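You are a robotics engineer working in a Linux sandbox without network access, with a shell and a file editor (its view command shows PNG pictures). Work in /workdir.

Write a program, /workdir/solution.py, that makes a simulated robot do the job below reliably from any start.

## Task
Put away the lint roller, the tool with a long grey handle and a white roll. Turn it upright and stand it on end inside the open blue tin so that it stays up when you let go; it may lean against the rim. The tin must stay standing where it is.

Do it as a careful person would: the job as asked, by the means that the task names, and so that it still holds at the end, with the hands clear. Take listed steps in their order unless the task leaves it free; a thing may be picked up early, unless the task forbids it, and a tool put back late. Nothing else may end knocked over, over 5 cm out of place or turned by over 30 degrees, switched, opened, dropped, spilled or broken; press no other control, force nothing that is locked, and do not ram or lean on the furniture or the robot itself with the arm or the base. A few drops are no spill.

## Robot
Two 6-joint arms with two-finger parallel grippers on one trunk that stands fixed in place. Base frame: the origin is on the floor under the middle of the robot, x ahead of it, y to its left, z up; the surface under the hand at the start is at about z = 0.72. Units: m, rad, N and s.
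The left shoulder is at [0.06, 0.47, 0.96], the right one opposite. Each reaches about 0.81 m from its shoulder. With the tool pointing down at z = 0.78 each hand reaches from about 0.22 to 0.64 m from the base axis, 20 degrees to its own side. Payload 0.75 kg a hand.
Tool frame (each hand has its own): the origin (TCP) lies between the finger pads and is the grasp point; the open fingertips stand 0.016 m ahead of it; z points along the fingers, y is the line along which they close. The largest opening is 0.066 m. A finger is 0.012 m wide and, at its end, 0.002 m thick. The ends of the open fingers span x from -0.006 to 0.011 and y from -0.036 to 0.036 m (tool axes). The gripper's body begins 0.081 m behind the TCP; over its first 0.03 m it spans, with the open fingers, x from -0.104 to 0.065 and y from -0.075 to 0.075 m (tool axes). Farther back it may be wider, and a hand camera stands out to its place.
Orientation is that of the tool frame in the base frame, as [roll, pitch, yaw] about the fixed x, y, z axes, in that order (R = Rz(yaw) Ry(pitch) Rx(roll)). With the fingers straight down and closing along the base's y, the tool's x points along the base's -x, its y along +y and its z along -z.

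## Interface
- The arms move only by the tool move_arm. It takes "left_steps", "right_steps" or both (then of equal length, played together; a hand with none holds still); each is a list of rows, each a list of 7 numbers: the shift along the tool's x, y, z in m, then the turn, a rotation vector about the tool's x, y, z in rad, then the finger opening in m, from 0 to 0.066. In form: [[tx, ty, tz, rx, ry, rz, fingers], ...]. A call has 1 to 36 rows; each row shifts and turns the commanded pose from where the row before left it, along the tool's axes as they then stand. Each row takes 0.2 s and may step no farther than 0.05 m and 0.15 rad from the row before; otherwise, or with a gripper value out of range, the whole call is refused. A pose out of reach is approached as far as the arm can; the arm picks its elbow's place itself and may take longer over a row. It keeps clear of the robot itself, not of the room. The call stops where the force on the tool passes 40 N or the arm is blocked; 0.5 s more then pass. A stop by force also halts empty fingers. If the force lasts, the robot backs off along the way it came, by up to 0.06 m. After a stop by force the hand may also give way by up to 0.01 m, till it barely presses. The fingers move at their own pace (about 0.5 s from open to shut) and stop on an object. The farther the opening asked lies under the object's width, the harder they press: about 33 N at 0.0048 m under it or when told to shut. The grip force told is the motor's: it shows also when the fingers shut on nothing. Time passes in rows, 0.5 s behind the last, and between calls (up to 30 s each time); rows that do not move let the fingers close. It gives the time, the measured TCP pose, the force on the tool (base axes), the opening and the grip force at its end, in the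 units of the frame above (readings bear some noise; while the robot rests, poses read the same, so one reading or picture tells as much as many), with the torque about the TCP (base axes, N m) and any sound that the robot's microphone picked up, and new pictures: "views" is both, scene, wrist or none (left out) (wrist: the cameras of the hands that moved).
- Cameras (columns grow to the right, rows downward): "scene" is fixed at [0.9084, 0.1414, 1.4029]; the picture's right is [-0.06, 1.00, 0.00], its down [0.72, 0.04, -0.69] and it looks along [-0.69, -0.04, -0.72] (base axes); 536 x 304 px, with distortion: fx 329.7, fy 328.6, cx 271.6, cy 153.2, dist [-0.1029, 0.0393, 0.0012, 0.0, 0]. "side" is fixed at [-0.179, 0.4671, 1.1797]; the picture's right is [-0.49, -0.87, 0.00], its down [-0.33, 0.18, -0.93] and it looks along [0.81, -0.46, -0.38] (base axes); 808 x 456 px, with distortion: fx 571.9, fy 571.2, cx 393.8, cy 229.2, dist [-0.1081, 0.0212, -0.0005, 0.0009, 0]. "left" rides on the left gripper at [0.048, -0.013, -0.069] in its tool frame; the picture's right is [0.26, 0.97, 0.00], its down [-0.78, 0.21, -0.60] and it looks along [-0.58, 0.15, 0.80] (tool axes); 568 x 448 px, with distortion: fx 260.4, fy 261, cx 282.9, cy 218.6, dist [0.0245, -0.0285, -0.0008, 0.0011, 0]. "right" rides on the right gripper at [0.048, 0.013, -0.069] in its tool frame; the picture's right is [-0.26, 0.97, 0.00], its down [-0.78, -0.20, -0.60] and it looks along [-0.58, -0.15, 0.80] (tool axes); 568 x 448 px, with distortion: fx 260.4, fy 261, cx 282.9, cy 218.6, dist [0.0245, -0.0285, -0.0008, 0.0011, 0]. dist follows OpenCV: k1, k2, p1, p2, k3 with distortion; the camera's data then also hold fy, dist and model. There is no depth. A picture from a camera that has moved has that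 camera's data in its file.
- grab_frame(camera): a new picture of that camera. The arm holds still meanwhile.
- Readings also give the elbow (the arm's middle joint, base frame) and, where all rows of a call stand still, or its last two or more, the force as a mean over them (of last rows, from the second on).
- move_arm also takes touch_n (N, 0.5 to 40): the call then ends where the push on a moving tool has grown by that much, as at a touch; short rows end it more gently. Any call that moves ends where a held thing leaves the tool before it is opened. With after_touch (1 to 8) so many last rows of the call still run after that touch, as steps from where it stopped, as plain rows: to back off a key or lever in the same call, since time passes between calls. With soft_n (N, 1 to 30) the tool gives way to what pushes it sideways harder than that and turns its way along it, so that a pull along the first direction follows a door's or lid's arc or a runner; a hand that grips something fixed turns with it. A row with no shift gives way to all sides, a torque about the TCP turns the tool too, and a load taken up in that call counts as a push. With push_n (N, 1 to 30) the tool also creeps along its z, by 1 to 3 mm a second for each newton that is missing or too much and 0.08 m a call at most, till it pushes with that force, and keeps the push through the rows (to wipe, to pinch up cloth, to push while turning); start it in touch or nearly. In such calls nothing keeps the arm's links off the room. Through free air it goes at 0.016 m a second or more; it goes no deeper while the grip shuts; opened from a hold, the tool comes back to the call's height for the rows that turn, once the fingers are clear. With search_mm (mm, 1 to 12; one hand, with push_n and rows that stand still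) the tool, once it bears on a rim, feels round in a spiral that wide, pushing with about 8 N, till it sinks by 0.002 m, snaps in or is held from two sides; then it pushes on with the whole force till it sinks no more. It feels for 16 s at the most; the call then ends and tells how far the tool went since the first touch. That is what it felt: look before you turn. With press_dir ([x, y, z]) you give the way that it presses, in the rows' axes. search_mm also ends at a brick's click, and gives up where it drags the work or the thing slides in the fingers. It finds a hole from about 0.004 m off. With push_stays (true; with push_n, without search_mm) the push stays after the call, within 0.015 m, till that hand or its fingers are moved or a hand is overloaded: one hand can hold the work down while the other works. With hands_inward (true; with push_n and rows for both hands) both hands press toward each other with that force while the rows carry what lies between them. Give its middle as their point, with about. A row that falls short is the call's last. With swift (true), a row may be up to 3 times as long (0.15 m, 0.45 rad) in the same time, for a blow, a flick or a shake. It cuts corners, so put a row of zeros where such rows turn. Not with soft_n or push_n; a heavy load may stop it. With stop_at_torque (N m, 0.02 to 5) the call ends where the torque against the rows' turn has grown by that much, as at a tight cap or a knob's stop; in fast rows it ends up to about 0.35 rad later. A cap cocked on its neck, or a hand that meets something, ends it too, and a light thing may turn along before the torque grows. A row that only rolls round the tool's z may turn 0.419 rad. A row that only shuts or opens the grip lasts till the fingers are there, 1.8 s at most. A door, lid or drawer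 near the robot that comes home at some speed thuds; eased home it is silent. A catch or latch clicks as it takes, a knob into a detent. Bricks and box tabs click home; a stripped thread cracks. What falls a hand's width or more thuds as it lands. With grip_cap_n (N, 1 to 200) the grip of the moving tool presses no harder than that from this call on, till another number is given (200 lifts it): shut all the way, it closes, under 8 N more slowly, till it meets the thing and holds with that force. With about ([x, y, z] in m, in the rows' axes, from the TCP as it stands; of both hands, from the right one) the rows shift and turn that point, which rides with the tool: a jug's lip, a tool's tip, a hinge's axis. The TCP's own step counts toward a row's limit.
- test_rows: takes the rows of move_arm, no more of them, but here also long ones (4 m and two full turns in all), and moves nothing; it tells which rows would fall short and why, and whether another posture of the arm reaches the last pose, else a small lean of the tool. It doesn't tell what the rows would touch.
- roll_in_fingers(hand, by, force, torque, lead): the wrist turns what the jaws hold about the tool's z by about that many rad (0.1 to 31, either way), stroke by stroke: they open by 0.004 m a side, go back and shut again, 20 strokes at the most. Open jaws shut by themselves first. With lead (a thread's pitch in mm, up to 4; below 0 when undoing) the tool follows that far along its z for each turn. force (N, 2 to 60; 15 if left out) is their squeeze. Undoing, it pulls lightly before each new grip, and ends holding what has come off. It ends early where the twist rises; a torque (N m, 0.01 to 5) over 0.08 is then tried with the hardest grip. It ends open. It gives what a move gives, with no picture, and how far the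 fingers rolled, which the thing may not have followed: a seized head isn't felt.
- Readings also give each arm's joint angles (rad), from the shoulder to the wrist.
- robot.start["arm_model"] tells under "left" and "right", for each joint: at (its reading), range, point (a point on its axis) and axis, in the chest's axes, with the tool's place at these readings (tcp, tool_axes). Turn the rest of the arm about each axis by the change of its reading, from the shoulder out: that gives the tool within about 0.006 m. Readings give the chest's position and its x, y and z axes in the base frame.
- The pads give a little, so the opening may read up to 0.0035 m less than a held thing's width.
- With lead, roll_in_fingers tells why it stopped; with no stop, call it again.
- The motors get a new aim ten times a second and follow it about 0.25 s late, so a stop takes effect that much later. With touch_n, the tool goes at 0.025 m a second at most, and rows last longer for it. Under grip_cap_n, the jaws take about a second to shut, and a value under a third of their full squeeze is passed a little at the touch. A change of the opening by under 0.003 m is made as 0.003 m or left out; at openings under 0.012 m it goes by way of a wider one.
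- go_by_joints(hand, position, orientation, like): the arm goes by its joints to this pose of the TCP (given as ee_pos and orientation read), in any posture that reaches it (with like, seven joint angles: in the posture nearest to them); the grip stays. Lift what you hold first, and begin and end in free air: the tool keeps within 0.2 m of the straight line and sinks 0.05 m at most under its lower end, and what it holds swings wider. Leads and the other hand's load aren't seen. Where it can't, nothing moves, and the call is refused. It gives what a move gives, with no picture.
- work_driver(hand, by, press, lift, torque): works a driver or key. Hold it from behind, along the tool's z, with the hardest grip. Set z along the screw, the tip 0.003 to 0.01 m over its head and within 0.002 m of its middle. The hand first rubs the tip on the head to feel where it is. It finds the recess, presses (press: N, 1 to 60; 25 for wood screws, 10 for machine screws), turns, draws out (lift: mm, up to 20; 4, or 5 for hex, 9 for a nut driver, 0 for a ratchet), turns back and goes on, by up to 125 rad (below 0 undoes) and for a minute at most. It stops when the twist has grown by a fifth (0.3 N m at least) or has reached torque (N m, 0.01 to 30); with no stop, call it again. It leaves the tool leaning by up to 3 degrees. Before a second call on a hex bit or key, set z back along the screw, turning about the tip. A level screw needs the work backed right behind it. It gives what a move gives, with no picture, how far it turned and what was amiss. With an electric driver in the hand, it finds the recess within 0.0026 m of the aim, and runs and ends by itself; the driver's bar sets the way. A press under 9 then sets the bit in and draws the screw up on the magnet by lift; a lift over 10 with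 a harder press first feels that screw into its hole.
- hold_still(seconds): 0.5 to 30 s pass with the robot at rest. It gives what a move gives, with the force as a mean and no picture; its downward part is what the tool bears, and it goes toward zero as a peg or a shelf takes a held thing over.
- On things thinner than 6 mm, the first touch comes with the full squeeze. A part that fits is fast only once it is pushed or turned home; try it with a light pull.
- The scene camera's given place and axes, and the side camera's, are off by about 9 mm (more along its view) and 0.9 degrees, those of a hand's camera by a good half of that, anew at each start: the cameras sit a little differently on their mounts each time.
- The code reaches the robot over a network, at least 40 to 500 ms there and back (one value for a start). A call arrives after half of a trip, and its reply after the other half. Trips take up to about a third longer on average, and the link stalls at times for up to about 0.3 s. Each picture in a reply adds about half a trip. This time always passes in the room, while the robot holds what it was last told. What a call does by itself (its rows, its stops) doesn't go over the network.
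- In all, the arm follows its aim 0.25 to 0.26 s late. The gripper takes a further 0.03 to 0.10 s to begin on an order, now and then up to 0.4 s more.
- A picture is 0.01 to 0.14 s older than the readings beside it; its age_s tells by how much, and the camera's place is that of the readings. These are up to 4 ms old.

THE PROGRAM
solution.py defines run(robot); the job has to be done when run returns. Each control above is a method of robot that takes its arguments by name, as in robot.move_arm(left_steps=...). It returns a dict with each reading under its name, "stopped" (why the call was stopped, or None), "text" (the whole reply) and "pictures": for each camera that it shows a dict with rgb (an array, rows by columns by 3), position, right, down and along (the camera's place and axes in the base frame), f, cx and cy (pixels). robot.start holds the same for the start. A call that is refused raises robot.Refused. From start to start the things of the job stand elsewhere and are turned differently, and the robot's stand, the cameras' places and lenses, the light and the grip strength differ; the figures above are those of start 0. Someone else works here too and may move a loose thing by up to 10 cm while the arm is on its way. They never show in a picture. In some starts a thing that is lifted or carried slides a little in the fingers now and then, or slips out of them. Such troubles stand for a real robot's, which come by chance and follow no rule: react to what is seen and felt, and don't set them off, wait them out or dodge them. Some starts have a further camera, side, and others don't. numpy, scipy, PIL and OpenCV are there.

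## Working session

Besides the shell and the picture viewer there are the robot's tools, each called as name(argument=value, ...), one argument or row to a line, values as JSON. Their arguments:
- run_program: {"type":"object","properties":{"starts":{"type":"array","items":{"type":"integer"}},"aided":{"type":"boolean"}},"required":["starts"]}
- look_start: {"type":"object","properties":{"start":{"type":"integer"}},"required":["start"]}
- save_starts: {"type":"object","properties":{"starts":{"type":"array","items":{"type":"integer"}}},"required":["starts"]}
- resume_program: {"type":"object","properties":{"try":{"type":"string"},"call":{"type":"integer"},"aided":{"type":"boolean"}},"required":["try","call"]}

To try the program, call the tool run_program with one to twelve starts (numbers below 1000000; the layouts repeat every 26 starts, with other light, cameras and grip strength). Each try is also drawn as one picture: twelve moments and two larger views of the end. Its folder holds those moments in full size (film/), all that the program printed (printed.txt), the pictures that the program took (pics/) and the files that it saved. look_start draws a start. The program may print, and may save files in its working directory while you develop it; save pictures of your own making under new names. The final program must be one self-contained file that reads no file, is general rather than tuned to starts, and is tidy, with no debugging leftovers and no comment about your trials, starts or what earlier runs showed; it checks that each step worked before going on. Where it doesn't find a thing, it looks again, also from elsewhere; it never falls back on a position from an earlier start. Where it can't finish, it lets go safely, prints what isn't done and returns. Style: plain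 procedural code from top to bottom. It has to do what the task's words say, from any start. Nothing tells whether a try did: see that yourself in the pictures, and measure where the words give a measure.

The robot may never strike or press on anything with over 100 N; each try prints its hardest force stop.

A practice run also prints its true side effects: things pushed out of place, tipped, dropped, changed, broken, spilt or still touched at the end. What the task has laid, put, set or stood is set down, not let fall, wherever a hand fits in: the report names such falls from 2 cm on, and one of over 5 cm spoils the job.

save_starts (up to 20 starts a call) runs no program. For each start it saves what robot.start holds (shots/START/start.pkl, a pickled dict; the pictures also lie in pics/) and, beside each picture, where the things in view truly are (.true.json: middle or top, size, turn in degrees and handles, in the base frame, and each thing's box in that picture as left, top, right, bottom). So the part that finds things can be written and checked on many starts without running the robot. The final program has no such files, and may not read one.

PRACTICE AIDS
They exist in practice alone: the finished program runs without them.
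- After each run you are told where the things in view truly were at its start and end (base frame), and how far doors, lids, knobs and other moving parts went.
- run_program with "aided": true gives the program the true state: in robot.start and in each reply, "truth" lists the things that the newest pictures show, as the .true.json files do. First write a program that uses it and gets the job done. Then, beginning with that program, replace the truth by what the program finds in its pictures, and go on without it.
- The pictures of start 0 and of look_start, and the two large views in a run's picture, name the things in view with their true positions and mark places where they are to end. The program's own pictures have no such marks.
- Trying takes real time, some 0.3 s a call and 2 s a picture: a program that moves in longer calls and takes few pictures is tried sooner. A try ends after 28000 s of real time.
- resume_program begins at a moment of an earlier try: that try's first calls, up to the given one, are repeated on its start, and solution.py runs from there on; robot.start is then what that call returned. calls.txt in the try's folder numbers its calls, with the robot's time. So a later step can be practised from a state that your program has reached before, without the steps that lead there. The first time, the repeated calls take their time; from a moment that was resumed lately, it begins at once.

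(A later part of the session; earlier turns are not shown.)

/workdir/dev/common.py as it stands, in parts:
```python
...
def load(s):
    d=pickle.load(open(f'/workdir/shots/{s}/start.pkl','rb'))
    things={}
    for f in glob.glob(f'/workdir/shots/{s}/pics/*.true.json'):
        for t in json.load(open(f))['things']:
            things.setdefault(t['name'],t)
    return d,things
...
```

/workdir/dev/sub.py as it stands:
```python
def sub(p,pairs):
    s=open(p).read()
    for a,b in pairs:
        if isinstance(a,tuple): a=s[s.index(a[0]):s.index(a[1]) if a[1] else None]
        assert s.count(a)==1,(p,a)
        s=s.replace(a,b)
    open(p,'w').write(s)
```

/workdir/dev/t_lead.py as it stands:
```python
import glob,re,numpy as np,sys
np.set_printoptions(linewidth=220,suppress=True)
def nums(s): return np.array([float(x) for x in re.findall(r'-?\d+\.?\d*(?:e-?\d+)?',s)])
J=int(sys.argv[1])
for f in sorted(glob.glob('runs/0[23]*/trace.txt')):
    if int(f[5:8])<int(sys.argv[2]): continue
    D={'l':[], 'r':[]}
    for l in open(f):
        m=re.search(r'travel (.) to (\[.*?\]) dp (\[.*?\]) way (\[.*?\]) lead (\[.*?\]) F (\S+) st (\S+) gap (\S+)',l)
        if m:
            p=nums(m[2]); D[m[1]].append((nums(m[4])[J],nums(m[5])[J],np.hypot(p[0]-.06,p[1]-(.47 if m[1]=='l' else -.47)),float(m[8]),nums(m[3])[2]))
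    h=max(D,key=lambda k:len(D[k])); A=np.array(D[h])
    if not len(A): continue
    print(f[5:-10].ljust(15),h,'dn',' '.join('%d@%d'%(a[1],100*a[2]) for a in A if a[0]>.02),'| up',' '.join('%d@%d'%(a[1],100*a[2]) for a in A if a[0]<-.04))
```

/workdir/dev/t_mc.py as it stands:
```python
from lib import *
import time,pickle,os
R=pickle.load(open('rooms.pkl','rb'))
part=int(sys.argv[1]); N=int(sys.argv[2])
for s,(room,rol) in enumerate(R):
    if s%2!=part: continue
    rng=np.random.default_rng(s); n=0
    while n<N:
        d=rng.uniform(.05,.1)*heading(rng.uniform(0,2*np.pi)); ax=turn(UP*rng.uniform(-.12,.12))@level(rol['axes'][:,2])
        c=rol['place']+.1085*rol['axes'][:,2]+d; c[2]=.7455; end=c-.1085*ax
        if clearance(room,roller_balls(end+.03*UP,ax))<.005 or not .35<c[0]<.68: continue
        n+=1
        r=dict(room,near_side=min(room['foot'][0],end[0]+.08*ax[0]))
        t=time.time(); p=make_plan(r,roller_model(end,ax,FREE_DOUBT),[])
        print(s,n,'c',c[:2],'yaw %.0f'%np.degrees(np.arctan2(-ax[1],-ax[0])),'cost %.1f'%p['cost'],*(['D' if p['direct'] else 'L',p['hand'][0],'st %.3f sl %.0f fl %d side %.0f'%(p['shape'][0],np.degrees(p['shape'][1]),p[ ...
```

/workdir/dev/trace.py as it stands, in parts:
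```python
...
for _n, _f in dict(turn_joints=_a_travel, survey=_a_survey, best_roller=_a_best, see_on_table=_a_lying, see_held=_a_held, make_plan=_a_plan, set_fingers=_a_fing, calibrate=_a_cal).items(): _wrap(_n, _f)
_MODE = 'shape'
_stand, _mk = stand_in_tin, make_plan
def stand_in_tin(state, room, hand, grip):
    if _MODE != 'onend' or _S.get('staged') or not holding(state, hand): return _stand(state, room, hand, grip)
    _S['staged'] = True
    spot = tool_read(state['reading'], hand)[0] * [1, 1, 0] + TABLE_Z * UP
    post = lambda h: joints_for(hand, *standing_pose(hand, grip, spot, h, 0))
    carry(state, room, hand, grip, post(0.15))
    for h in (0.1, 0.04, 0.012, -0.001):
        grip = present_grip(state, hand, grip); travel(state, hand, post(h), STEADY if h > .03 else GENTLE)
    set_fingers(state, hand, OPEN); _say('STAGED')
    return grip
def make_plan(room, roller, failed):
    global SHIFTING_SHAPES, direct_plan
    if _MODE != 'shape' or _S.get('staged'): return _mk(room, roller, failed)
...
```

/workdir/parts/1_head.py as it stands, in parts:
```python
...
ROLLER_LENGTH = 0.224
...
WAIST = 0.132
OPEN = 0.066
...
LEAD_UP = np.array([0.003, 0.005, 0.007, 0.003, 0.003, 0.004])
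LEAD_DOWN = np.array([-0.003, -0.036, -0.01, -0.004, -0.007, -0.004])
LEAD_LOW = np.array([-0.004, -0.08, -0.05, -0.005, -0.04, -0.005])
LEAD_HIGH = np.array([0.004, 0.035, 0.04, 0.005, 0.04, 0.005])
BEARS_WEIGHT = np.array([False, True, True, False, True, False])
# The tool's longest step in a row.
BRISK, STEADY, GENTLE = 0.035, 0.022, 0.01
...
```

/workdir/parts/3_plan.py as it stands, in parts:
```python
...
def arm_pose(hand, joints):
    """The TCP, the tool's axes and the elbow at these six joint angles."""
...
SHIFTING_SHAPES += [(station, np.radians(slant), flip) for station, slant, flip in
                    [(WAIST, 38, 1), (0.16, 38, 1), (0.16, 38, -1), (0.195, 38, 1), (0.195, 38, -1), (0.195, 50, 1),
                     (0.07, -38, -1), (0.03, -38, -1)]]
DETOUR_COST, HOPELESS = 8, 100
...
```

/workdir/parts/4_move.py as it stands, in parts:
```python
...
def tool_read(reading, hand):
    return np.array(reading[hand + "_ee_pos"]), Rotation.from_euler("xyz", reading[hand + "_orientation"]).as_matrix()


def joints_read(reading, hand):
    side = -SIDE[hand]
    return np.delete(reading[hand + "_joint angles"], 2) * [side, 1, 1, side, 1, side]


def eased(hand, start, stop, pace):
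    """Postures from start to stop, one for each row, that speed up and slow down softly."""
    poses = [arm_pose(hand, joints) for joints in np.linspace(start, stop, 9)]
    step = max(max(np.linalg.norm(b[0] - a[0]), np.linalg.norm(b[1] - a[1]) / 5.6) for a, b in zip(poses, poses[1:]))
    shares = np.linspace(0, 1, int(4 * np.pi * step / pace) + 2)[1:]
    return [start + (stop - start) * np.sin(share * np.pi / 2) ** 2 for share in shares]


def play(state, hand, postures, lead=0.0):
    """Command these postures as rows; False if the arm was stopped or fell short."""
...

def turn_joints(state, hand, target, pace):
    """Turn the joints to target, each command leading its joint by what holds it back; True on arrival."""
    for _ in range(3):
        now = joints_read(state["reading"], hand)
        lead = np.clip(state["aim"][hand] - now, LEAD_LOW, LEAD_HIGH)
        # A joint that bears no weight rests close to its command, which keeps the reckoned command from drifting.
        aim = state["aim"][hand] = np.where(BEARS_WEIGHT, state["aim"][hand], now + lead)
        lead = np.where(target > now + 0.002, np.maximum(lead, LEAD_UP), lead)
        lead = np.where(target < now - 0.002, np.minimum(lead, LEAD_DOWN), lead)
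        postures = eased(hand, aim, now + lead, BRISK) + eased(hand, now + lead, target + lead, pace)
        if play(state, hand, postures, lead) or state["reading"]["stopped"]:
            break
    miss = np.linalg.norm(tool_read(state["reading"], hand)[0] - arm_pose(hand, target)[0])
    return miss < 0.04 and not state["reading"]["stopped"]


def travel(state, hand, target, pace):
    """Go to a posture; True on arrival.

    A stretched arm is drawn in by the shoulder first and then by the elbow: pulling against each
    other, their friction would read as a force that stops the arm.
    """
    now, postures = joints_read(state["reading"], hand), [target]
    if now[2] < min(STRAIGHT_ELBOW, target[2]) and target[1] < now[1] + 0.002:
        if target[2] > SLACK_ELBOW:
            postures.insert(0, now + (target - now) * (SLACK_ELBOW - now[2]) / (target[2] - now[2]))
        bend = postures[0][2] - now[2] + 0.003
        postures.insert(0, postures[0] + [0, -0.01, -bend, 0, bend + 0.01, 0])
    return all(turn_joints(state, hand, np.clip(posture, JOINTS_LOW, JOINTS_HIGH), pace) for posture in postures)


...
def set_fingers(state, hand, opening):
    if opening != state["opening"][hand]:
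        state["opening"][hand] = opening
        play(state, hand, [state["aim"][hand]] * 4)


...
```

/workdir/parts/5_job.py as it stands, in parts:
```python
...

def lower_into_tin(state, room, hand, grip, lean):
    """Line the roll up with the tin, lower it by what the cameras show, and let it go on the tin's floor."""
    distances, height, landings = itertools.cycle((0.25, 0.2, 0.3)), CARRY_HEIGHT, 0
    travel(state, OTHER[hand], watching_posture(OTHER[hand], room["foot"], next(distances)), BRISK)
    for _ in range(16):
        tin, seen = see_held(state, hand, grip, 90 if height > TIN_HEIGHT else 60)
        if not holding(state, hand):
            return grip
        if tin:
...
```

```bash
cd /workdir && python dev/t_lead.py 2 33 | cut -c1-330; echo; python dev/t_lead.py 4 33 | cut -c1-330; echo; grep -E "travel l|SHORT|STOP|fingers|plan" runs/034_start2/trace.txt | cut -c1-200
```

```text
033_start0      l dn 8@21 5@49 9@47 9@42 18@43 -1@21 8@51 5@54 15@65 9@65 -1@65 11@59 1@21 | up -2@50 -15@50 -19@21 -6@47 1@49 -7@52 -8@52 1@52 -3@65 -8@36
033_start19     l dn -1@21 0@52 6@51 7@51 10@44 18@51 11@56 16@68 10@68 15@59 | up -8@51 -18@21 -2@51 -4@68
033_start2      l dn -1@21 5@38 4@40 5@42 4@42 2@42 6@42 12@34 7@36 7@42 16@50 3@21 14@50 7@50 10@65 8@57 | up -8@41 -9@21 -10@39 -9@42 -2@51 -7@51 -9@65
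033_start21     l dn -1@21 5@57 7@55 6@54 11@46 1@48 10@48 6@49 8@46 3@21 12@55 1@55 5@52 6@21 5@54 11@67 14@57 8@21 | up -9@54 -16@47 -20@21 -8@52 -11@54 -16@54 -8@50 -6@55 -14@55 -14@55 -10@46 -10@55 -7@75
033_start3      l dn 3@21 10@58 1@21 12@63 14@63 9@63 10@63 11@55 13@57 15@64 18@50 5@21 8@55 12@60 12@60 10@60 13@53 | up 1@62 5@62 -5@58 -12@21 -6@55 -3@61 0@64 0@50 -1@50 0@51 -5@60
033_start8      l dn -1@21 8@58 5@51 8@58 13@49 8@52 10@47 5@21 3@47 6@59 7@59 7@51 | up -19@29 -12@59 -18@21 -7@55 -8@58 -5@48 -2@47 -15@60 -12@46 -16@21
034_start0      l dn 8@21 6@21 10@54 2@54 23@54 17@53 6@21 11@52 6@52 18@64 3@64 18@65 18@65 6@59 -1@21 | up -6@50 -4@51 -10@54 -3@54 3@54 4@29 -8@53 -1@63 -14@34
034_start19     l dn 3@21 11@44 0@46 7@40 7@39 0@36 5@42 7@68 9@68 5@60 2@50 1@21 | up -1@45 -11@21 -17@68
034_start2      l dn -1@21 11@43 13@44 3@48 11@21 33@47 34@47 32@47 25@46 41@65 46@64 46@64 35@57 | up -6@44 -9@48 -7@49 13@29 17@47 24@65
034_start21     l dn 3@21 3@59 13@76 16@74 11@68 4@56 -2@21 | up -12@54 -4@73 -7@75
034_start3      l dn 1@21 0@58 8@51 0@61 6@61 5@61 3@61 4@53 | up -6@57 -5@57 -28@21 -16@63 -19@64 -25@46 -27@21
034_start8      l dn -1@21 5@58 8@64 6@60 5@59 12@50 8@50 | up -17@29 -25@21

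033_start0      l dn 3@21 -3@50 8@21 -2@47 -1@49 -5@50 1@50 3@52 0@51 6@21 7@52 -4@52 -7@65 2@36 | up -2@50 -2@49 -12@47 -7@50 -16@50 -14@50 -14@42 -19@43 -7@52 -3@52 -2@52 -3@51 -1@52 -7@54 -12@65 -6@65 -1@65 -7@65 -4@21
033_start19     l dn 10@21 -1@51 -7@44 11@21 -4@51 -12@68 0@54 1@21 | up -4@51 -14@51 -13@51 0@52 -12@51 -5@51 -10@51 -10@51 -11@51 -21@51 -14@56 -26@68 -20@68 -19@68 -17@68 -24@59
033_start2      l dn 6@21 -3@42 -19@34 -1@21 -7@39 -2@42 -13@42 -1@42 -6@51 -2@50 3@21 -4@50 3@50 -6@65 -7@65 8@48 9@21 | up -3@38 -3@40 -15@42 -8@42 -8@42 -20@42 -29@42 -22@42 -14@36 -18@42 -16@50 -20@50 -6@51 -12@50 -10@50 -17@50 -19@65 -20@65 -14@64 -9@57
033_start21     l dn 9@54 15@47 6@21 7@52 4@54 7@54 5@54 10@54 -3@50 0@46 1@21 5@55 4@55 4@52 -1@21 -1@54 -9@75 -8@57 -3@21 | up 1@21 0@54 -7@54 -11@57 -13@55 -13@54 -6@55 -5@55 -10@46 3@48 -12@48 -8@49 -7@49 -8@55 -15@55 -21@55 -8@56 -9@46 -4@55 -19@54 -26@75 -25@76 -18@75 -21@67
033_start3      l dn 3@21 -1@58 3@21 -4@63 -1@58 4@21 -8@61 -7@64 -4@64 -8@64 -6@50 -1@50 4@21 1@50 -5@51 -9@60 -4@45 3@21 | up -12@62 -17@62 -21@63 -17@63 -14@63 -7@63 -9@55 -7@55 -13@57 -14@50 -8@50 -8@50 -2@50 -10@50 -8@55 -15@60 -19@60 -16@60 -18@60
033_start8      l dn 4@21 10@29 -5@59 10@21 5@58 1@58 -4@58 3@58 1@48 -6@47 1@21 -2@47 2@60 1@46 10@21 | up -4@58 -4@58 -13@51 -9@58 -10@58 -13@58 -8@49 -7@52 -7@47 -6@47 -8@47 -5@47 -6@47 -7@47 -10@59 -14@59 -9@59 -9@59 -10@51
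034_start0      l dn 3@21 0@51 6@54 -9@54 -6@54 -8@54 -5@52 -4@29 -2@52 -6@52 -9@63 8@34 | up -2@50 -2@21 -4@54 -7@54 -16@54 -7@55 -16@54 -16@53 0@21 -4@53 -10@52 -13@52 -13@52 -17@64 -4@64 -23@65 -15@65 -2@21
034_start19     l dn 6@21 10@46 9@45 0@46 3@21 13@35 11@35 -1@68 4@68 4@50 7@21 | up -7@44 -7@39 2@36 2@36 -2@35 -11@42 -15@68 -5@68 -11@60
034_start2      l dn 6@21 0@44 9@43 5@49 0@29 -13@47 -8@47 -11@65 10@49 27@21 | up -9@43 2@48 5@48 3@21 -13@47 -17@47 -23@47 -2@46 -28@64 -30@64 -16@57
034_start21     l dn 4@54 0@59 -6@73 -10@76 3@56 8@21 | up -6@21 0@54 -9@54 -4@59 -18@76 -16@76 -16@74 -17@68
034_start3      l dn 6@21 0@58 11@21 10@64 0@65 12@61 18@46 7@21 | up -1@54 -1@51 5@63 2@64 -4@61 -9@61 -4@61 -2@61 0@61 1@53
034_start8      l dn 6@21 7@29 -9@59 3@50 11@21 | up -7@58 -5@58 -11@64 -14@60 -9@59 -6@59 -8@59 -8@59 -8@50

#1 3.2 travel l to [0.253 0.365 1.16 ] dp [-6.  4.  5.] way [ 0.027 -0.755  0.099 -0.002  0.157  0.524] lead [-3. -3. -1.  2.  6.  6.] F 12 st 0.396 gap 0.066 j5 0.002
plan 0.0s cost 5.3 left shape [  0.07  -38.003  -1.   ] side 0 twist 0.74 direct False failed 0
#8 20.8 travel l to [0.463 0.287 0.805] dp [ 2. -2.  3.] way [-0.155  1.546 -0.555  0.52  -0.014  0.735] lead [-3. 12. -6.  1. -2.  4.] F 15 st 0.507 gap 0.066 j5 -0.52
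#9 21.8 travel l to [0.463 0.287 0.805] dp [ 1. -1. -1.] way [-0.     0.007  0.004 -0.002  0.005  0.   ] lead [-3.  8. 11.  1.  3. -0.] F 5 st 0.507 gap 0.066 j5 -0.518
#13 0.0 fingers left 0.066 0.066 0.1
#14 25.7 travel l to [0.457 0.29  0.768] dp [ 1. -1.  2.] way [-0.007  0.05   0.044  0.013 -0.086 -0.013] lead [-5. 11. 11.  7. -9. -3.] F 7 st 0.500 gap 0.066 j5 -0.527
#18 0.0 fingers left 0.066 0.066 0.1
#19 29.4 travel l to [0.458 0.289 0.742] dp [ 2. -2.  0.] way [-0.007  0.069 -0.022  0.023 -0.031 -0.039] lead [ -4.   6.   0.   5.  -7. -10.] F 19 st 0.505 gap 0.066 j5 -0.55
#24 32.9 fingers left 0.059 0.059 0.0
#25 33.9 travel l to [0.46  0.288 0.741] dp [ 2. -2.  1.] way [ 0.001 -0.001  0.005 -0.    -0.004 -0.009] lead [-3.  4. 12. -0. -7. -4.] F 7 st 0.505 gap 0.059 j5 -0.555
#26 35.5 fingers left 0 0.0499 33.0
#27 38.3 travel l to [0.462 0.286 0.801] dp [-1. -0. -3.] way [-0.001 -0.13   0.021 -0.012  0.091  0.057] lead [ -3. -44.  13.  -0.   0.   3.] F 22 st 0.502 gap 0.0499 j5 -0.539
#32 46.0 travel l to [0.46  0.287 0.838] dp [ 1. -3.  4.] way [ 0.    -0.077 -0.006 -0.005  0.071  0.043] lead [ -1. -32.  -9.   1.   9.   5.] F 11 st 0.503 gap 0.0499 j5 -0.529
#34 56.8 travel l to [0.49  0.241 0.806] dp [3. 0. 1.] way [ 0.404  0.146 -0.151 -1.129 -0.075 -1.699] lead [ 2.  9. -9. -5.  2. -6.] F 16 st 0.527 gap 0.0499 j5 0.599
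#39 61.0 travel l to [0.486 0.241 0.771] dp [ 2.  0. -1.] way [-0.002  0.062  0.022 -0.009 -0.055  0.043] lead [-0.  9.  3. -0.  5. -1.] F 7 st 0.523 gap 0.0499 j5 0.613
#44 64.9 travel l to [0.483 0.242 0.747] dp [ 1. -0. -0.] way [-0.002  0.046 -0.001 -0.003 -0.027  0.023] lead [-2. 10. -1.  0. -0. -1.] F 5 st 0.522 gap 0.0499 j5 0.62
#45 65.8 travel l to [0.483 0.242 0.747] dp [ 1. -0. -0.] way [-0.002  0.001 -0.003  0.004  0.007 -0.005] lead [ -4.  11. -13.   7.  10.  -9.] F 11 st 0.523 gap 0.0499 j5 0.62
#46 66.8 travel l to [0.483 0.242 0.747] dp [ 1. -0.  0.] way [-0.002  0.001 -0.003  0.004  0.007 -0.005] lead [ 1. 10. -8. -4.  8.  4.] F 21 st 0.524 gap 0.0499 j5 0.607
#47 67.8 travel l to [0.483 0.242 0.745] dp [ 1. -1.  2.] way [ 0.004  0.003  0.004 -0.009 -0.004  0.011] lead [ 5. 13.  9. -7. -6. 15.] F 9 st 0.524 gap 0.0499 j5 0.613
#48 69.4 fingers left 0.066 0.066 0.0
#48 69.4 fingers left 0.066 0.066 0.0
#49 73.4 travel l to [0.52  0.284 0.816] dp [-4. -9. -3.] way [ 0.092 -0.058 -0.157  0.055  0.223 -0.054] lead [ 22. -45.  -7.   9.   5. -18.] F 14 st 0.546 gap 0.066 j5 0.565
#51 82.5 travel l to [0.313 0.316 1.254] dp [-5.  3.  9.] way [-0.125 -0.963 -0.112  0.143  0.632  0.073] lead [  3. -30.  13. -10.   0.  35.] F 10 st 0.563 gap 0.066 j5 0.407
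#52 86.1 travel l to [0.253 0.365 1.16 ] dp [-3.  1.  5.] way [-0.182 -0.652  0.951  0.407 -0.691  0.85 ] lead [ 15. -15.  11. -14.   3.  12.] F 14 st 0.397 gap 0.066 j5 -0.017
plan 0.4s cost 0.9 left shape [ 0.132 26.002  1.   ] side 0 twist 1.15 direct True failed 0
#58 94.9 travel l to [0.445 0.188 0.805] dp [ 8. -3.  5.] way [-0.294  1.423 -0.425  0.483 -0.348  1.154] lead [ -7.   1.  17.  -5. -13.  -5.] F 13 st 0.489 gap 0.066 j5 -0.508
#59 95.9 travel l to [0.445 0.188 0.805] dp [ 4. -3.  2.] way [-0.004 -0.004  0.027 -0.008 -0.006 -0.01 ] lead [ -4. -40.  33.  -9. -15. -12.] F 20 st 0.488 gap 0.066 j5 -0.504
#64 99.4 fingers left 0.052000000000000005 0.052 0.0
#65 101.4 travel l to [0.442 0.195 0.771] dp [ 1.  2. -2.] way [ 0.008  0.044  0.06   0.015 -0.091  0.001] lead [ -1.  -2.  34.   1. -17.   3.] F 7 st 0.477 gap 0.052 j5 -0.52
#69 0.0 fingers left 0.052000000000000005 0.052 0.0
#70 105.0 travel l to [0.443 0.195 0.744] dp [-1.  2. -2.] way [-0.003  0.046  0.008  0.027 -0.066 -0.035] lead [ -6.  -1.  35.   7. -23.  -7.] F 7 st 0.475 gap 0.052 j5 -0.543
#75 108.1 travel l to [0.444 0.193 0.743] dp [ 7. -3.  4.] way [-0.017  0.017 -0.028  0.036  0.031 -0.06 ] lead [ -7.  -3.  19.   3. -13. -11.] F 18 st 0.486 gap 0.052 j5 -0.581
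#80 111.3 travel l to [0.447 0.198 0.744] dp [ 4. -1.  0.] way [ 0.009 -0.014  0.041  0.002 -0.025  0.008] lead [ -0. -43.  32.  -2. -16.   4.] F 21 st 0.480 gap 0.052 j5 -0.59
#85 114.9 fingers left 0.033 0.033 0.1
#86 116.1 travel l to [0.444 0.194 0.742] dp [1. 0. 0.] way [-0.005 -0.004  0.009 -0.031 -0.013  0.008] lead [ -1. -44.  36. -10. -22.   3.] F 20 st 0.479 gap 0.033 j5 -0.567
#87 117.7 fingers left 0 0.0213 32.9
#88 120.5 travel l to [0.444 0.194 0.802] dp [-4.  4. -4.] way [ 0.001 -0.13   0.008 -0.039  0.104  0.074] lead [ -1. -49.  28.  -3.  -8.   8.] F 18 st 0.477 gap 0.0213 j5 -0.524
   !! SHORT ["left hand out of reach, approached as far as the arm can: row 31 (row 31: the arm can't take that pose from this posture; short by 0.004 m and 0.035 rad)"]
#94 131.8 travel l to [0.44  0.198 0.999] dp [-1.  0. -1.] way [ 0.191 -0.729  0.723 -0.524 -1.275 -1.128] lead [  5. -49.  25.  19.  -2. -22.] F 17 st 0.312 gap 0.0213 j5 0.023
#95 136.6 travel l to [ 0.426 -0.069  1.02 ] dp [ 4. -4. -3.] way [-0.35   0.508 -0.818  0.023  0.312 -0.026] lead [ -2. -19.  24. -25. -11.  14.] F 21 st 0.499 gap 0.0213 j5 -0.03
#101 143.8 travel l to [ 0.431 -0.064  0.984] dp [  3.  -2. -10.] way [ 0.011  0.019  0.061 -0.03  -0.039  0.077] lead [  2. -20.  41. -17. -17.  24.] F 7 st 0.491 gap 0.0213 j5 -0.012
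#106 148.4 travel l to [ 0.433 -0.062  0.924] dp [  2.   2. -14.] way [ 0.003  0.066  0.08  -0.01  -0.167 -0.014] lead [ -1. -18.  46. -43. -28.  40.] F 7 st 0.478 gap 0.0213 j5 -0.038
#111 152.9 travel l to [ 0.436 -0.058  0.86 ] dp [  2.   2. -10.] way [ 0.003  0.098  0.038 -0.03  -0.17   0.014] lead [ -1. -14.  46. -14. -30.  10.] F 7 st 0.472 gap 0.0213 j5 -0.009
#116 156.5 travel l to [ 0.435 -0.06   0.852] dp [ 6. -4. -1.] way [-0.009  0.003 -0.013 -0.01   0.015  0.065] lead [ -7. -14.  26. -15. -14.  23.] F 18 st 0.481 gap 0.0213 j5 -0.01
#121 160.4 fingers left 0.066 0.0655 0.0
#121 160.4 fingers left 0.066 0.0655 0.0
#122 164.4 travel l to [ 0.395 -0.002  0.895] dp [ 0. -0. -7.] way [-0.002 -0.288  0.382 -0.006 -0.093  0.003] lead [ -4. -50.  35.   1. -16.   6.] F 19 st 0.404 gap 0.0655 j5 0.016
#123 168.4 travel l to [0.412 0.125 1.031] dp [-1.  3. -3.] way [ 0.182 -0.48   0.012  0.006  0.698 -0.035] lead [  0. -47.  22.   9.  10.  -6.] F 16 st 0.398 gap 0.0655 j5 0.016
#124 172.4 travel l to [0.253 0.365 1.16 ] dp [-4.  1. -0.] way [ 0.27  -0.717  0.005  0.016  1.054 -0.054] lead [ 20. -19.  -1.  -4.  27.  21.] F 13 st 0.392 gap 0.0655 j5 -0.009
```

```bash
cd /workdir && grep -E "travel l|SHORT|STOP|fingers|plan" runs/034_start19/trace.txt | cut -c1-200 | head -40; python - <<'E'
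import pickle
L=pickle.load(open('/workdir/runs/034_start19/log.pkl','rb'))
print(L[36][2]['text'][:1500])
E
```

```text
#1 3.8 travel l to [0.253 0.365 1.16 ] dp [-5.  4.  6.] way [ 0.217 -0.914  0.273  0.     0.143  0.716] lead [-5. -4.  3.  5.  6. -3.] F 13 st 0.397 gap 0.066 j5 0.005
plan 0.0s cost 16.3 left shape [ 0.195 50.004  1.   ] side 20 twist -3.12 direct False failed 0
#9 23.6 travel l to [0.352 0.128 0.806] dp [ 3. -2.  5.] way [-0.6    1.224  0.324 -1.032 -2.093 -3.017] lead [ -7.  15.  11.   1.  -7. -16.] F 7 st 0.319 gap 0.066 j5 1.042
#10 24.5 travel l to [0.352 0.128 0.806] dp [ 1. -1.  0.] way [-0.003  0.01   0.004  0.005  0.    -0.012] lead [-3. 11. 14. -1. -1.  3.] F 7 st 0.318 gap 0.066 j5 1.033
#15 28.0 fingers left 0.052000000000000005 0.052 0.1
#16 30.0 travel l to [0.348 0.116 0.77 ] dp [ 3. -4.  6.] way [-0.014  0.117 -0.052  0.071 -0.019  0.001] lead [-5. 11. -1. -4.  2.  2.] F 13 st 0.334 gap 0.052 j5 0.965
#20 0.0 fingers left 0.052000000000000005 0.052 0.0
#21 33.6 travel l to [0.348 0.11  0.75 ] dp [ 1. -4.  2.] way [ 0.     0.067 -0.027  0.024  0.021  0.006] lead [-2. 10. -3. -4. 10.  8.] F 13 st 0.343 gap 0.052 j5 0.934
#26 36.5 travel l to [0.347 0.111 0.751] dp [-1. -4.  4.] way [ 0.007 -0.013  0.015 -0.009  0.021  0.002] lead [  8. -28.  12.   1.   9.  -1.] F 17 st 0.341 gap 0.052 j5 0.948
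#31 39.9 fingers left 0.033 0.033 0.1
#32 41.1 travel l to [0.346 0.109 0.746] dp [ 2. -4.  4.] way [ 0.004  0.024 -0.007  0.009 -0.001 -0.003] lead [ 3. 12. -1. -2.  4. -2.] F 14 st 0.344 gap 0.033 j5 0.932
#33 42.6 fingers left 0 0.0293 33.0
   !! STOP stopped in row 6 (left hand): the held thing left the tool; the commanded pose is now the measured one
#34 44.8 travel l to [0.349 0.106 0.81 ] dp [  5.  -2. -28.] way [ 0.001 -0.194  0.037 -0.203  0.082  0.243] lead [0. 0. 0. 0. 0. 0.] F 3 st 0.341 gap 0.0 j5 1.025
#35 46.6 fingers left 0.052000000000000005 0.0519 0.2
   !! SHORT ["left hand out of reach, approached as far as the arm can: row 7 (row 7: the arm would meet the robot's body; short by 0.008 m and 0.0 rad)"]
   !! SHORT ["left hand out of reach, approached as far as the arm can: row 3 (row 3: the arm would meet the robot's body; short by 0.004 m and 0.0 rad)"]
   !! SHORT ["left hand out of reach, approached as far as the arm can: row 3 (row 3: the arm would meet the robot's body; short by 0.004 m and 0.0 rad)"]
#38 50.9 travel l to [0.291 0.133 0.839] dp [ 47. -26. -35.] way [-0.148 -0.276  0.216 -0.252 -0.033  0.143] lead [ -3. -36.   7.  -5.  -7.   5.] F 17 st 0.327 gap 0.0519 j5 1.086
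   !! SHORT ["left hand out of reach, approached as far as the arm can: row 3 (row 3: the arm would meet the robot's body; short by 0.003 m and 0.0 rad)"]
   !! SHORT ["left hand out of reach, approached as far as the arm can: row 4 (row 4: the arm would meet the robot's body; short by 0.005 m and 0.0 rad)"]
   !! SHORT ["left hand out of reach, approached as far as the arm can: row 3 (row 3: the arm would meet the robot's body; short by 0.003 m and 0.0 rad)"]
#41 54.6 travel l to [0.274 0.137 0.859] dp [ 64. -30. -55.] way [-0.168 -0.277  0.193 -0.292 -0.048  0.181] lead [ -3. -36.   7.  -5.  -7.   5.] F 15 st 0.327 gap 0.0519 j5 1.091
#42 56.2 travel l to [0.338 0.107 0.804] dp [-0. -0. -0.] way [0. 0. 0. 0. 0. 0.] lead [ -3. -36.   7.  -3.  -9.   5.] F 3 st 0.327 gap 0.0659 j5 1.093
#44 66.2 travel l to [0.253 0.365 1.16 ] dp [-2.  4.  4.] way [ 0.641 -1.204 -0.29   1.093  2.071  2.861] lead [-28. -18. -11.  24.   3. -21.] F 10 st 0.397 gap 0.0659 j5 0.021
plan 0.5s cost 5.0 right shape [ 0.132 26.002  1.   ] side -20 twist -1.46 direct True failed 1
#56 83.4 fingers right 0.052000000000000005 0.052 0.1
#61 0.0 fingers right 0.052000000000000005 0.052 0.0
#73 96.4 fingers right 0.033 0.033 0.1
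#75 99.3 fingers right 0 0.0203 33.3
   !! STOP stopped in row 14 (right hand): the held thing left the tool; the commanded pose is now the measured one
#77 105.2 fingers right 0.052000000000000005 0.0516 0.0
plan 0.4s cost 2.1 left shape [ 0.132 16.001  1.   ] side -10 twist 1.96 direct True failed 0
#87 134.4 travel l to [0.379 0.291 0.808] dp [ -4.   3. -10.] way [-0.215  1.061  0.197  0.521 -0.753  1.93 ] lead [ -4. -20.   0.   4.   2.  -3.] F 6 st 0.349 gap 0.0659 j5 -0.501
#88 135.4 travel l to [0.379 0.291 0.808] dp [-4.  1. -8.] way [ 0.    -0.025 -0.007 -0.001  0.009 -0.007] lead [  1. -57. -13.   8.  11.  -5.] F 11 st 0.350 gap 0.0659 j5 -0.496
#93 138.7 fingers left 0.052000000000000005 0.0519 0.1
#94 140.6 travel l to [0.383 0.305 0.775] dp [ -5.   0. -10.] way [ 0.037  0.07   0.011  0.086 -0.069 -0.076] lead [  9. -22.   5.   7.   2. -10.] F 8 st 0.346 gap 0.0519 j5 -0.581
#99 143.7 travel l to [0.382 0.305 0.775] dp [-3.  2. -7.] way [ 0.001 -0.036  0.019  0.027 -0.016 -0.034] lead [  3. -57.   5.   6.  -2.  -4.] F 16 st 0.341 gap 0.0519 j5 -0.607
#103 0.0 fingers left 0.052000000000000005 0.0519 0.1
#104 146.9 travel l to [0.381 0.31  0.751] dp [-5.  3. -9.] way [ 0.007  0.045  0.004  0.074 -0.053 -0.076] lead [  1. -21.   6.   9.  -2. -10.] F 10 st 0.339 gap 0.0517 j5 -0.677
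clock: 48.5
left_ee_pos: [0.3382, 0.1072, 0.8037]
left_orientation: [2.843, -0.866, -0.057]
left_wrist_force: [6.0, -10.9, -11.9]
left_torque: [0.01, 0.37, -0.23]
left_finger_gap: 0.0519
left_grip_force: 0.1
left_joint angles: [1.138, 0.49, 0.0, 2.196, 1.084, -0.607, 2.868]
left_elbow: [0.1408, 0.2941, 1.1969]
left hand out of reach, approached as far as the arm can: row 7 (row 7: the arm would meet the robot's body; short by 0.008 m and 0.0 rad)
right_ee_pos: [0.2459, -0.3686, 1.1664]
right_orientation: [3.129, 0.524, -2.653]
right_wrist_force: [-0.9, 1.6, -1.9]
right_torque: [0.05, -0.23, -0.07]
right_finger_gap: 0.066
right_grip_force: 0.0
right_joint angles: [0.489, -0.757, 0.0, 1.915, 0.01, 1.463, -0.002]
right_elbow: [-0.0839, -0.5471, 1.2189]
left joints allow a turn about the tool's z of: [5.411, 0.0]
chest position: [-0.0001, -0.0002, 0.96]
chest axes: [[1.0, 0.0, 0.0], [0.0, 1.0, 0.0], [0.0, 0.0, 1.0]]
```

```bash
cd /workdir && cat > dev/t_release.py <<'E'
import pickle,glob,numpy as np,sys,re
np.set_printoptions(suppress=True,precision=1)
for f in sorted(glob.glob('runs/0*/log.pkl')):
    if int(f[5:8])<int(sys.argv[1]): continue
    L=pickle.load(open(f,'rb')); prev=None; out=None; tins=[]
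    for i,(n,kw,d) in enumerate(L):
        for t in d.get('truth') or []:
            if t['name']=='pegs tin': tins.append(t['centre'][:2]+[t['yaw']/1000])
        if 'left_ee_pos' not in d: continue
        for h in ('left','right'):
            if prev and .01<prev[h+'_finger_gap']<.03 and d[h+'_finger_gap']>.06 and d[h+'_ee_pos'][2]>.82:
                out=(i,'z %.3f'%prev[h+'_ee_pos'][2],'jump at release',1000*(np.array(d[h+'_ee_pos'])-prev[h+'_ee_pos']))
        prev=d
    print(f[5:-8],*(out or ()),'tin moved',1000*(np.array(tins[-1])-tins[0]) if tins else '')
E
python dev/t_release.py 26
```

```text
026_start84 122 z 0.864 jump at release [ 0.4 -0.1  1.1] tin moved [0. 0. 0.]
029_start1031 63 z 0.845 jump at release [ 0.9 -0.1  1. ] tin moved [0. 0. 0.]
029_start13 61 z 0.848 jump at release [-1.4 -1.8 -0.5] tin moved [0. 0. 0.]
029_start14 66 z 0.858 jump at release [ 0.1 -0.4  0.2] tin moved [0. 0. 0.]
029_start16 77 z 0.871 jump at release [0.  0.  0.1] tin moved [0. 0. 0.]
029_start17 155 z 0.842 jump at release [ 1.1 -0.1  0.8] tin moved [0. 0. 0.]
029_start18 61 z 0.850 jump at release [-0.7 -0.5 -0.1] tin moved [0. 0. 0.]
029_start21 75 z 0.852 jump at release [0. 0. 0.] tin moved [0. 0. 0.]
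029_start22 tin moved [0. 0. 0.]
029_start36 69 z 0.911 jump at release [ 0.1  0.3 -0.2] tin moved [0. 0. 0.]
029_start7 62 z 0.849 jump at release [ 0.5 -0.5  0.7] tin moved [0. 0. 0.]
029_start8 62 z 0.860 jump at release [ 0.   0.  -0.1] tin moved [0. 0. 0.]
029_start84 62 z 0.859 jump at release [-0.1  0.1 -0.3] tin moved [0. 0. 0.]
030_start22 tin moved 
031_start22 109 z 0.852 jump at release [-0.6 -1.   1.2] tin moved [0. 0. 0.]
032_start0 55 z 0.851 jump at release [ 1.1 -0.8  1. ] tin moved [0. 0. 0.]
032_start19 56 z 0.845 jump at release [-0.2 -0.8  0.6] tin moved [0. 0. 0.]
032_start2 56 z 0.853 jump at release [0.9 0.  0.4] tin moved [0. 0. 0.]
032_start21 70 z 0.856 jump at release [0.9 0.1 1.4] tin moved [0. 0. 0.]
032_start3 56 z 0.847 jump at release [-0.1 -0.8  0. ] tin moved [-10.  -3.  -6.]
032_start8 72 z 0.852 jump at release [0.2 0.1 0.4] tin moved [0. 0. 0.]
033_start0 171 z 0.856 jump at release [-0.7  0.6 -1.1] tin moved [0. 0. 0.]
033_start19 101 z 0.854 jump at release [0.  0.  0.2] tin moved [0. 0. 0.]
033_start2 169 z 0.847 jump at release [1.6 1.1 0. ] tin moved [0. 0. 0.]
033_start21 228 z 0.856 jump at release [ 0.  -0.6  0.9] tin moved [0. 0. 0.]
033_start3 187 z 0.855 jump at release [ 0.2  0.1 -0.1] tin moved [0. 0. 0.]
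033_start8 170 z 0.854 jump at release [-0.1  0.1 -0.1] tin moved [0. 0. 0.]
034_start0 140 z 0.857 jump at release [-0.1  0.  -1.1] tin moved [0. 0. 0.]
034_start19 155 z 0.850 jump at release [ -3.    2.7 -14.9] tin moved [-8. 11.  7.]
034_start2 121 z 0.851 jump at release [-0.3 -0.6  0.8] tin moved [0. 0. 0.]
034_start21 66 z 0.853 jump at release [0. 0. 0.] tin moved [0. 0. 0.]
034_start3 98 z 0.857 jump at release [ 0.  -0.1  0. ] tin moved [0. 0. 0.]
034_start8 62 z 0.860 jump at release [0. 0. 0.] tin moved [0. 0. 0.]
```

```bash
cd /workdir && cp -r parts dev/parts_v7 && python - <<'E'
import sys; sys.path.insert(0,'dev')
from sub import sub
sub('parts/1_head.py',[("""BEARS_WEIGHT =""","""LEAST_LEAD_UP, LEAST_LEAD_DOWN = -0.003, np.array([0.003, 0.015, 0.003, 0.003, 0.003, 0.003])
BEARS_WEIGHT =""")])
sub('parts/3_plan.py',[("""                    [(WAIST, 38, 1), (0.16, 38, 1), (0.16, 38, -1), (0.195, 38, 1), (0.195, 38, -1), (0.195, 50, 1),
                     (0.07, -38, -1), (0.03, -38, -1)]]""","""                    [(WAIST, 38, 1), (0.16, 38, 1), (0.16, 38, -1), (0.195, 38, 1), (0.195, 38, -1),
                     (0.07, -38, -1), (0.03, -38, -1)]]""")])
sub('parts/4_move.py',[(("def turn_joints(","def travel("),'''def bound_aim(state, hand, before):
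    """Keep the reckoned command from drifting.

    It cannot lie far behind a joint that has just turned, nor far from one that bears no weight.
    """
    now = joints_read(state["reading"], hand)
    lead = state["aim"][hand] - now
    lead = np.where(now > before + 0.02, np.maximum(lead, LEAST_LEAD_UP), lead)
    lead = np.where(now < before - 0.02, np.minimum(lead, LEAST_LEAD_DOWN), lead)
    state["aim"][hand] = now + np.where(BEARS_WEIGHT, lead, np.clip(lead, LEAD_LOW, LEAD_HIGH))


def turn_joints(state, hand, target, pace):
    """Turn the joints to target, each command leading its joint by what holds it back; True on arrival."""
    for _ in range(3):
        now, aim = joints_read(state["reading"], hand), state["aim"][hand]
        lead = np.clip(aim - now, LEAD_LOW, LEAD_HIGH)
        lead = np.where(target > now + 0.002, np.maximum(lead, LEAD_UP), lead)
        lead = np.where(target < now - 0.002, np.minimum(lead, LEAD_DOWN), lead)
        postures = eased(hand, aim, now + lead, BRISK) + eased(hand, now + lead, target + lead, pace)
        played = play(state, hand, postures, lead)
        bound_aim(state, hand, now)
        if played or state["reading"]["stopped"]:
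            break
    miss = np.linalg.norm(tool_read(state["reading"], hand)[0] - arm_pose(hand, target)[0])
    return miss < 0.04 and not state["reading"]["stopped"]


''')])
sub('parts/5_job.py',[("""            set_fingers(state, hand, OPEN)
            room["top"] = ROLLER_LENGTH
            return grip
""","""            let_go_in_tin(state, room, hand)
            return grip
"""),("def lower_into_tin(",'''def let_go_in_tin(state, room, hand):
    """Open the fingers and raise them off the rim by the shoulder alone, so that they cannot dip into the tin."""
    higher = joints_read(state["reading"], hand) - [0, 0.015, 0, 0, 0, 0]
    set_fingers(state, hand, OPEN)
    travel(state, hand, higher, GENTLE)
    room["top"] = ROLLER_LENGTH


def lower_into_tin(''')])
E
sed -i "s/^_MODE = 'shape'/_MODE = ''/" dev/trace.py && ./mk.sh && cat dev/lib.py | head -20 && nproc && cd dev && (timeout 550 python t_mc.py 0 16 > mc0.txt & timeout 550 python t_mc.py 1 16 > mc1.txt; wait; cat mc0.txt mc1.txt | wc -l; grep -h " X " mc0.txt mc1.txt; cat mc0.txt mc1.txt | grep " L " | grep -o "st .* fl -\?1" | sort | uniq -c)
```

```text
import glob,sys
sys.path.insert(0,'/workdir/dev')
from common import *
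src=''.join(open(f).read() for f in sorted(glob.glob('/workdir/parts/*.py')))
exec(compile(src,'parts','exec'))
np.set_printoptions(precision=3,suppress=True,linewidth=200)
def toolof(d,h): return np.array(d[h+'_ee_pos']),Rot.from_euler('xyz',d[h+'_orientation']).as_matrix()
def draw(view,things,k=1,crop=None):
    im=view['picture']['rgb'][:,:,::-1].copy(); im=cv2.resize(im,None,fx=k,fy=k,interpolation=cv2.INTER_CUBIC); allp=[]
    for t in things:
        if t is None: continue
        P,N,_=round_outline(t,view['place']) if 'wall' in t else finger_outline(view['place'])
        px,ins=project(view,P); allp.append(px[ins])
        for u in px[ins]: cv2.circle(im,tuple(int(round(a)) for a in ((u+.5)*k-.5)),1,(0,255,0) if t['colour']!='blue' else (0,255,255),-1)
    return im
2
416
      2 st 10.0 L l st 0.132 sl -20 fl -1
      1 st 10.1 L l st 0.132 sl -20 fl -1
      2 st 10.2 L l st 0.132 sl -20 fl -1
      1 st 10.3 L l st 0.132 sl 20 fl -1
      2 st 10.4 L l st 0.132 sl 0 fl -1
      1 st 10.6 L l st 0.070 sl -20 fl -1
      1 st 10.7 L l st 0.132 sl -20 fl 1
      1 st 10.8 L l st 0.132 sl -20 fl -1
      1 st 10.8 L l st 0.132 sl 0 fl -1
      1 st 10.9 L l st 0.070 sl -20 fl -1
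      1 st 10.9 L l st 0.132 sl -20 fl 1
      2 st 11.0 L l st 0.132 sl -20 fl -1
      2 st 11.0 L l st 0.132 sl -20 fl 1
      2 st 11.0 L l st 0.132 sl 0 fl -1
      1 st 11.1 L l st 0.070 sl 0 fl -1
      1 st 11.1 L l st 0.132 sl -20 fl 1
      1 st 11.2 L l st 0.132 sl -20 fl 1
      1 st 11.3 L l st 0.070 sl 0 fl -1
      1 st 11.5 L l st 0.132 sl 20 fl -1
      1 st 11.6 L l st 0.070 sl -20 fl -1
      1 st 12.1 L l st 0.132 sl -20 fl 1
      1 st 12.2 L l st 0.132 sl -20 fl -1
      1 st 12.3 L l st 0.132 sl -20 fl 1
      1 st 12.6 L l st 0.070 sl -20 fl -1
      1 st 12.6 L l st 0.132 sl -20 fl -1
      1 st 12.9 L l st 0.070 sl -20 fl -1
      1 st 13.2 L r st 0.132 sl 20 fl -1
      1 st 13.3 L l st 0.030 sl -38 fl -1
      1 st 13.6 L l st 0.132 sl -20 fl 1
      1 st 13.9 L l st 0.030 sl -38 fl -1
      1 st 14.1 L l st 0.070 sl 20 fl -1
      1 st 14.5 L l st 0.132 sl 20 fl -1
      1 st 15.0 L r st 0.160 sl 20 fl -1
      1 st 15.3 L l st 0.132 sl -20 fl -1
      1 st 15.7 L l st 0.160 sl 38 fl -1
      1 st 16.3 L r st 0.160 sl 20 fl -1
      1 st 16.7 L l st 0.160 sl 20 fl -1
      1 st 17.4 L l st 0.132 sl 0 fl -1
      1 st 17.6 L l st 0.132 sl -20 fl -1
      2 st 18.0 L l st 0.132 sl -20 fl -1
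      1 st 18.9 L l st 0.132 sl -20 fl -1
      1 st 19.3 L l st 0.132 sl -20 fl 1
      1 st 19.8 L l st 0.132 sl -20 fl -1
      1 st 22.0 L l st 0.132 sl 20 fl -1
      1 st 26.6 L l st 0.132 sl -20 fl 1
      1 st 37.8 L l st 0.132 sl 20 fl -1
      1 st 40.2 L l st 0.132 sl -20 fl 1
      1 st 42.6 L l st 0.160 sl -20 fl 1
      3 st 53.7 L l st 0.132 sl 0 fl -1
      8 st 53.7 L l st 0.132 sl 0 fl 1
      1 st 53.8 L l st 0.132 sl -20 fl 1
      1 st 53.8 L l st 0.132 sl 0 fl 1
      1 st 53.9 L l st 0.132 sl 0 fl -1
      1 st 54.0 L l st 0.132 sl 0 fl -1
      1 st 54.5 L l st 0.132 sl -20 fl -1
      2 st 8.7 L l st 0.132 sl -20 fl -1
      1 st 8.9 L l st 0.132 sl -20 fl -1
      2 st 9.1 L l st 0.132 sl -20 fl -1
      1 st 9.6 L l st 0.132 sl -20 fl -1
      2 st 9.7 L l st 0.132 sl -20 fl -1
      1 st 9.8 L l st 0.132 sl 0 fl -1
      1 st 9.9 L l st 0.070 sl -20 fl -1
      1 st 9.9 L l st 0.132 sl 20 fl -1
```

```bash
cd /workdir/dev && grep -hE "cost (5|4|3)[0-9]\." mc0.txt mc1.txt; ls -la rooms.pkl; grep -l rooms.pkl *.py
```

```text
8 1 c [0.666 0.146] yaw -110 cost 37.8 L l st 0.132 sl 20 fl -1 side -40 clr 0.027 4.3s
22 10 c [0.618 0.055] yaw -150 cost 40.2 L l st 0.132 sl -20 fl 1 side -40 clr 0.026 2.7s
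22 11 c [0.618 0.071] yaw -151 cost 42.6 L l st 0.160 sl -20 fl 1 side -40 clr 0.026 2.6s
25 1 c [0.515 0.241] yaw -122 cost 53.7 L l st 0.132 sl 0 fl 1 side 0 clr 0.038 4.5s
25 2 c [0.526 0.242] yaw -122 cost 53.7 L l st 0.132 sl 0 fl -1 side 0 clr 0.045 4.6s
25 3 c [0.48  0.144] yaw -123 cost 53.8 L l st 0.132 sl 0 fl 1 side 0 clr 0.045 4.4s
25 4 c [0.464 0.18 ] yaw -112 cost 53.7 L l st 0.132 sl 0 fl 1 side 0 clr 0.045 4.3s
25 5 c [0.472 0.175] yaw -123 cost 53.7 L l st 0.132 sl 0 fl 1 side 0 clr 0.045 4.4s
25 6 c [0.394 0.197] yaw -114 cost 53.7 L l st 0.132 sl 0 fl 1 side 0 clr 0.040 5.1s
25 7 c [0.432 0.19 ] yaw -117 cost 53.7 L l st 0.132 sl 0 fl 1 side 0 clr 0.045 4.9s
25 8 c [0.404 0.188] yaw -116 cost 53.7 L l st 0.132 sl 0 fl 1 side 0 clr 0.045 4.9s
25 9 c [0.446 0.183] yaw -116 cost 53.7 L l st 0.132 sl 0 fl 1 side 0 clr 0.045 4.7s
25 10 c [0.545 0.25 ] yaw -123 cost 53.8 L l st 0.132 sl -20 fl 1 side 0 clr 0.045 4.6s
25 11 c [0.397 0.225] yaw -124 cost 53.7 L l st 0.132 sl 0 fl -1 side 0 clr 0.045 5.0s
25 12 c [0.552 0.259] yaw -116 cost 53.9 L l st 0.132 sl 0 fl -1 side 0 clr 0.042 4.6s
25 13 c [0.381 0.197] yaw -120 cost 53.7 L l st 0.132 sl 0 fl 1 side 0 clr 0.045 5.6s
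25 14 c [0.512 0.296] yaw -124 cost 54.5 L l st 0.132 sl -20 fl -1 side 10 clr 0.024 4.6s
25 15 c [0.362 0.257] yaw -122 cost 53.7 L l st 0.132 sl 0 fl -1 side 0 clr 0.045 5.5s
25 16 c [0.524 0.188] yaw -124 cost 54.0 L l st 0.132 sl 0 fl -1 side 0 clr 0.045 4.7s
-rw-r--r-- 1 agent agent 70996924 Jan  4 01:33 rooms.pkl
t_far.py
t_mc.py
t_way.py
t_way6.py
```

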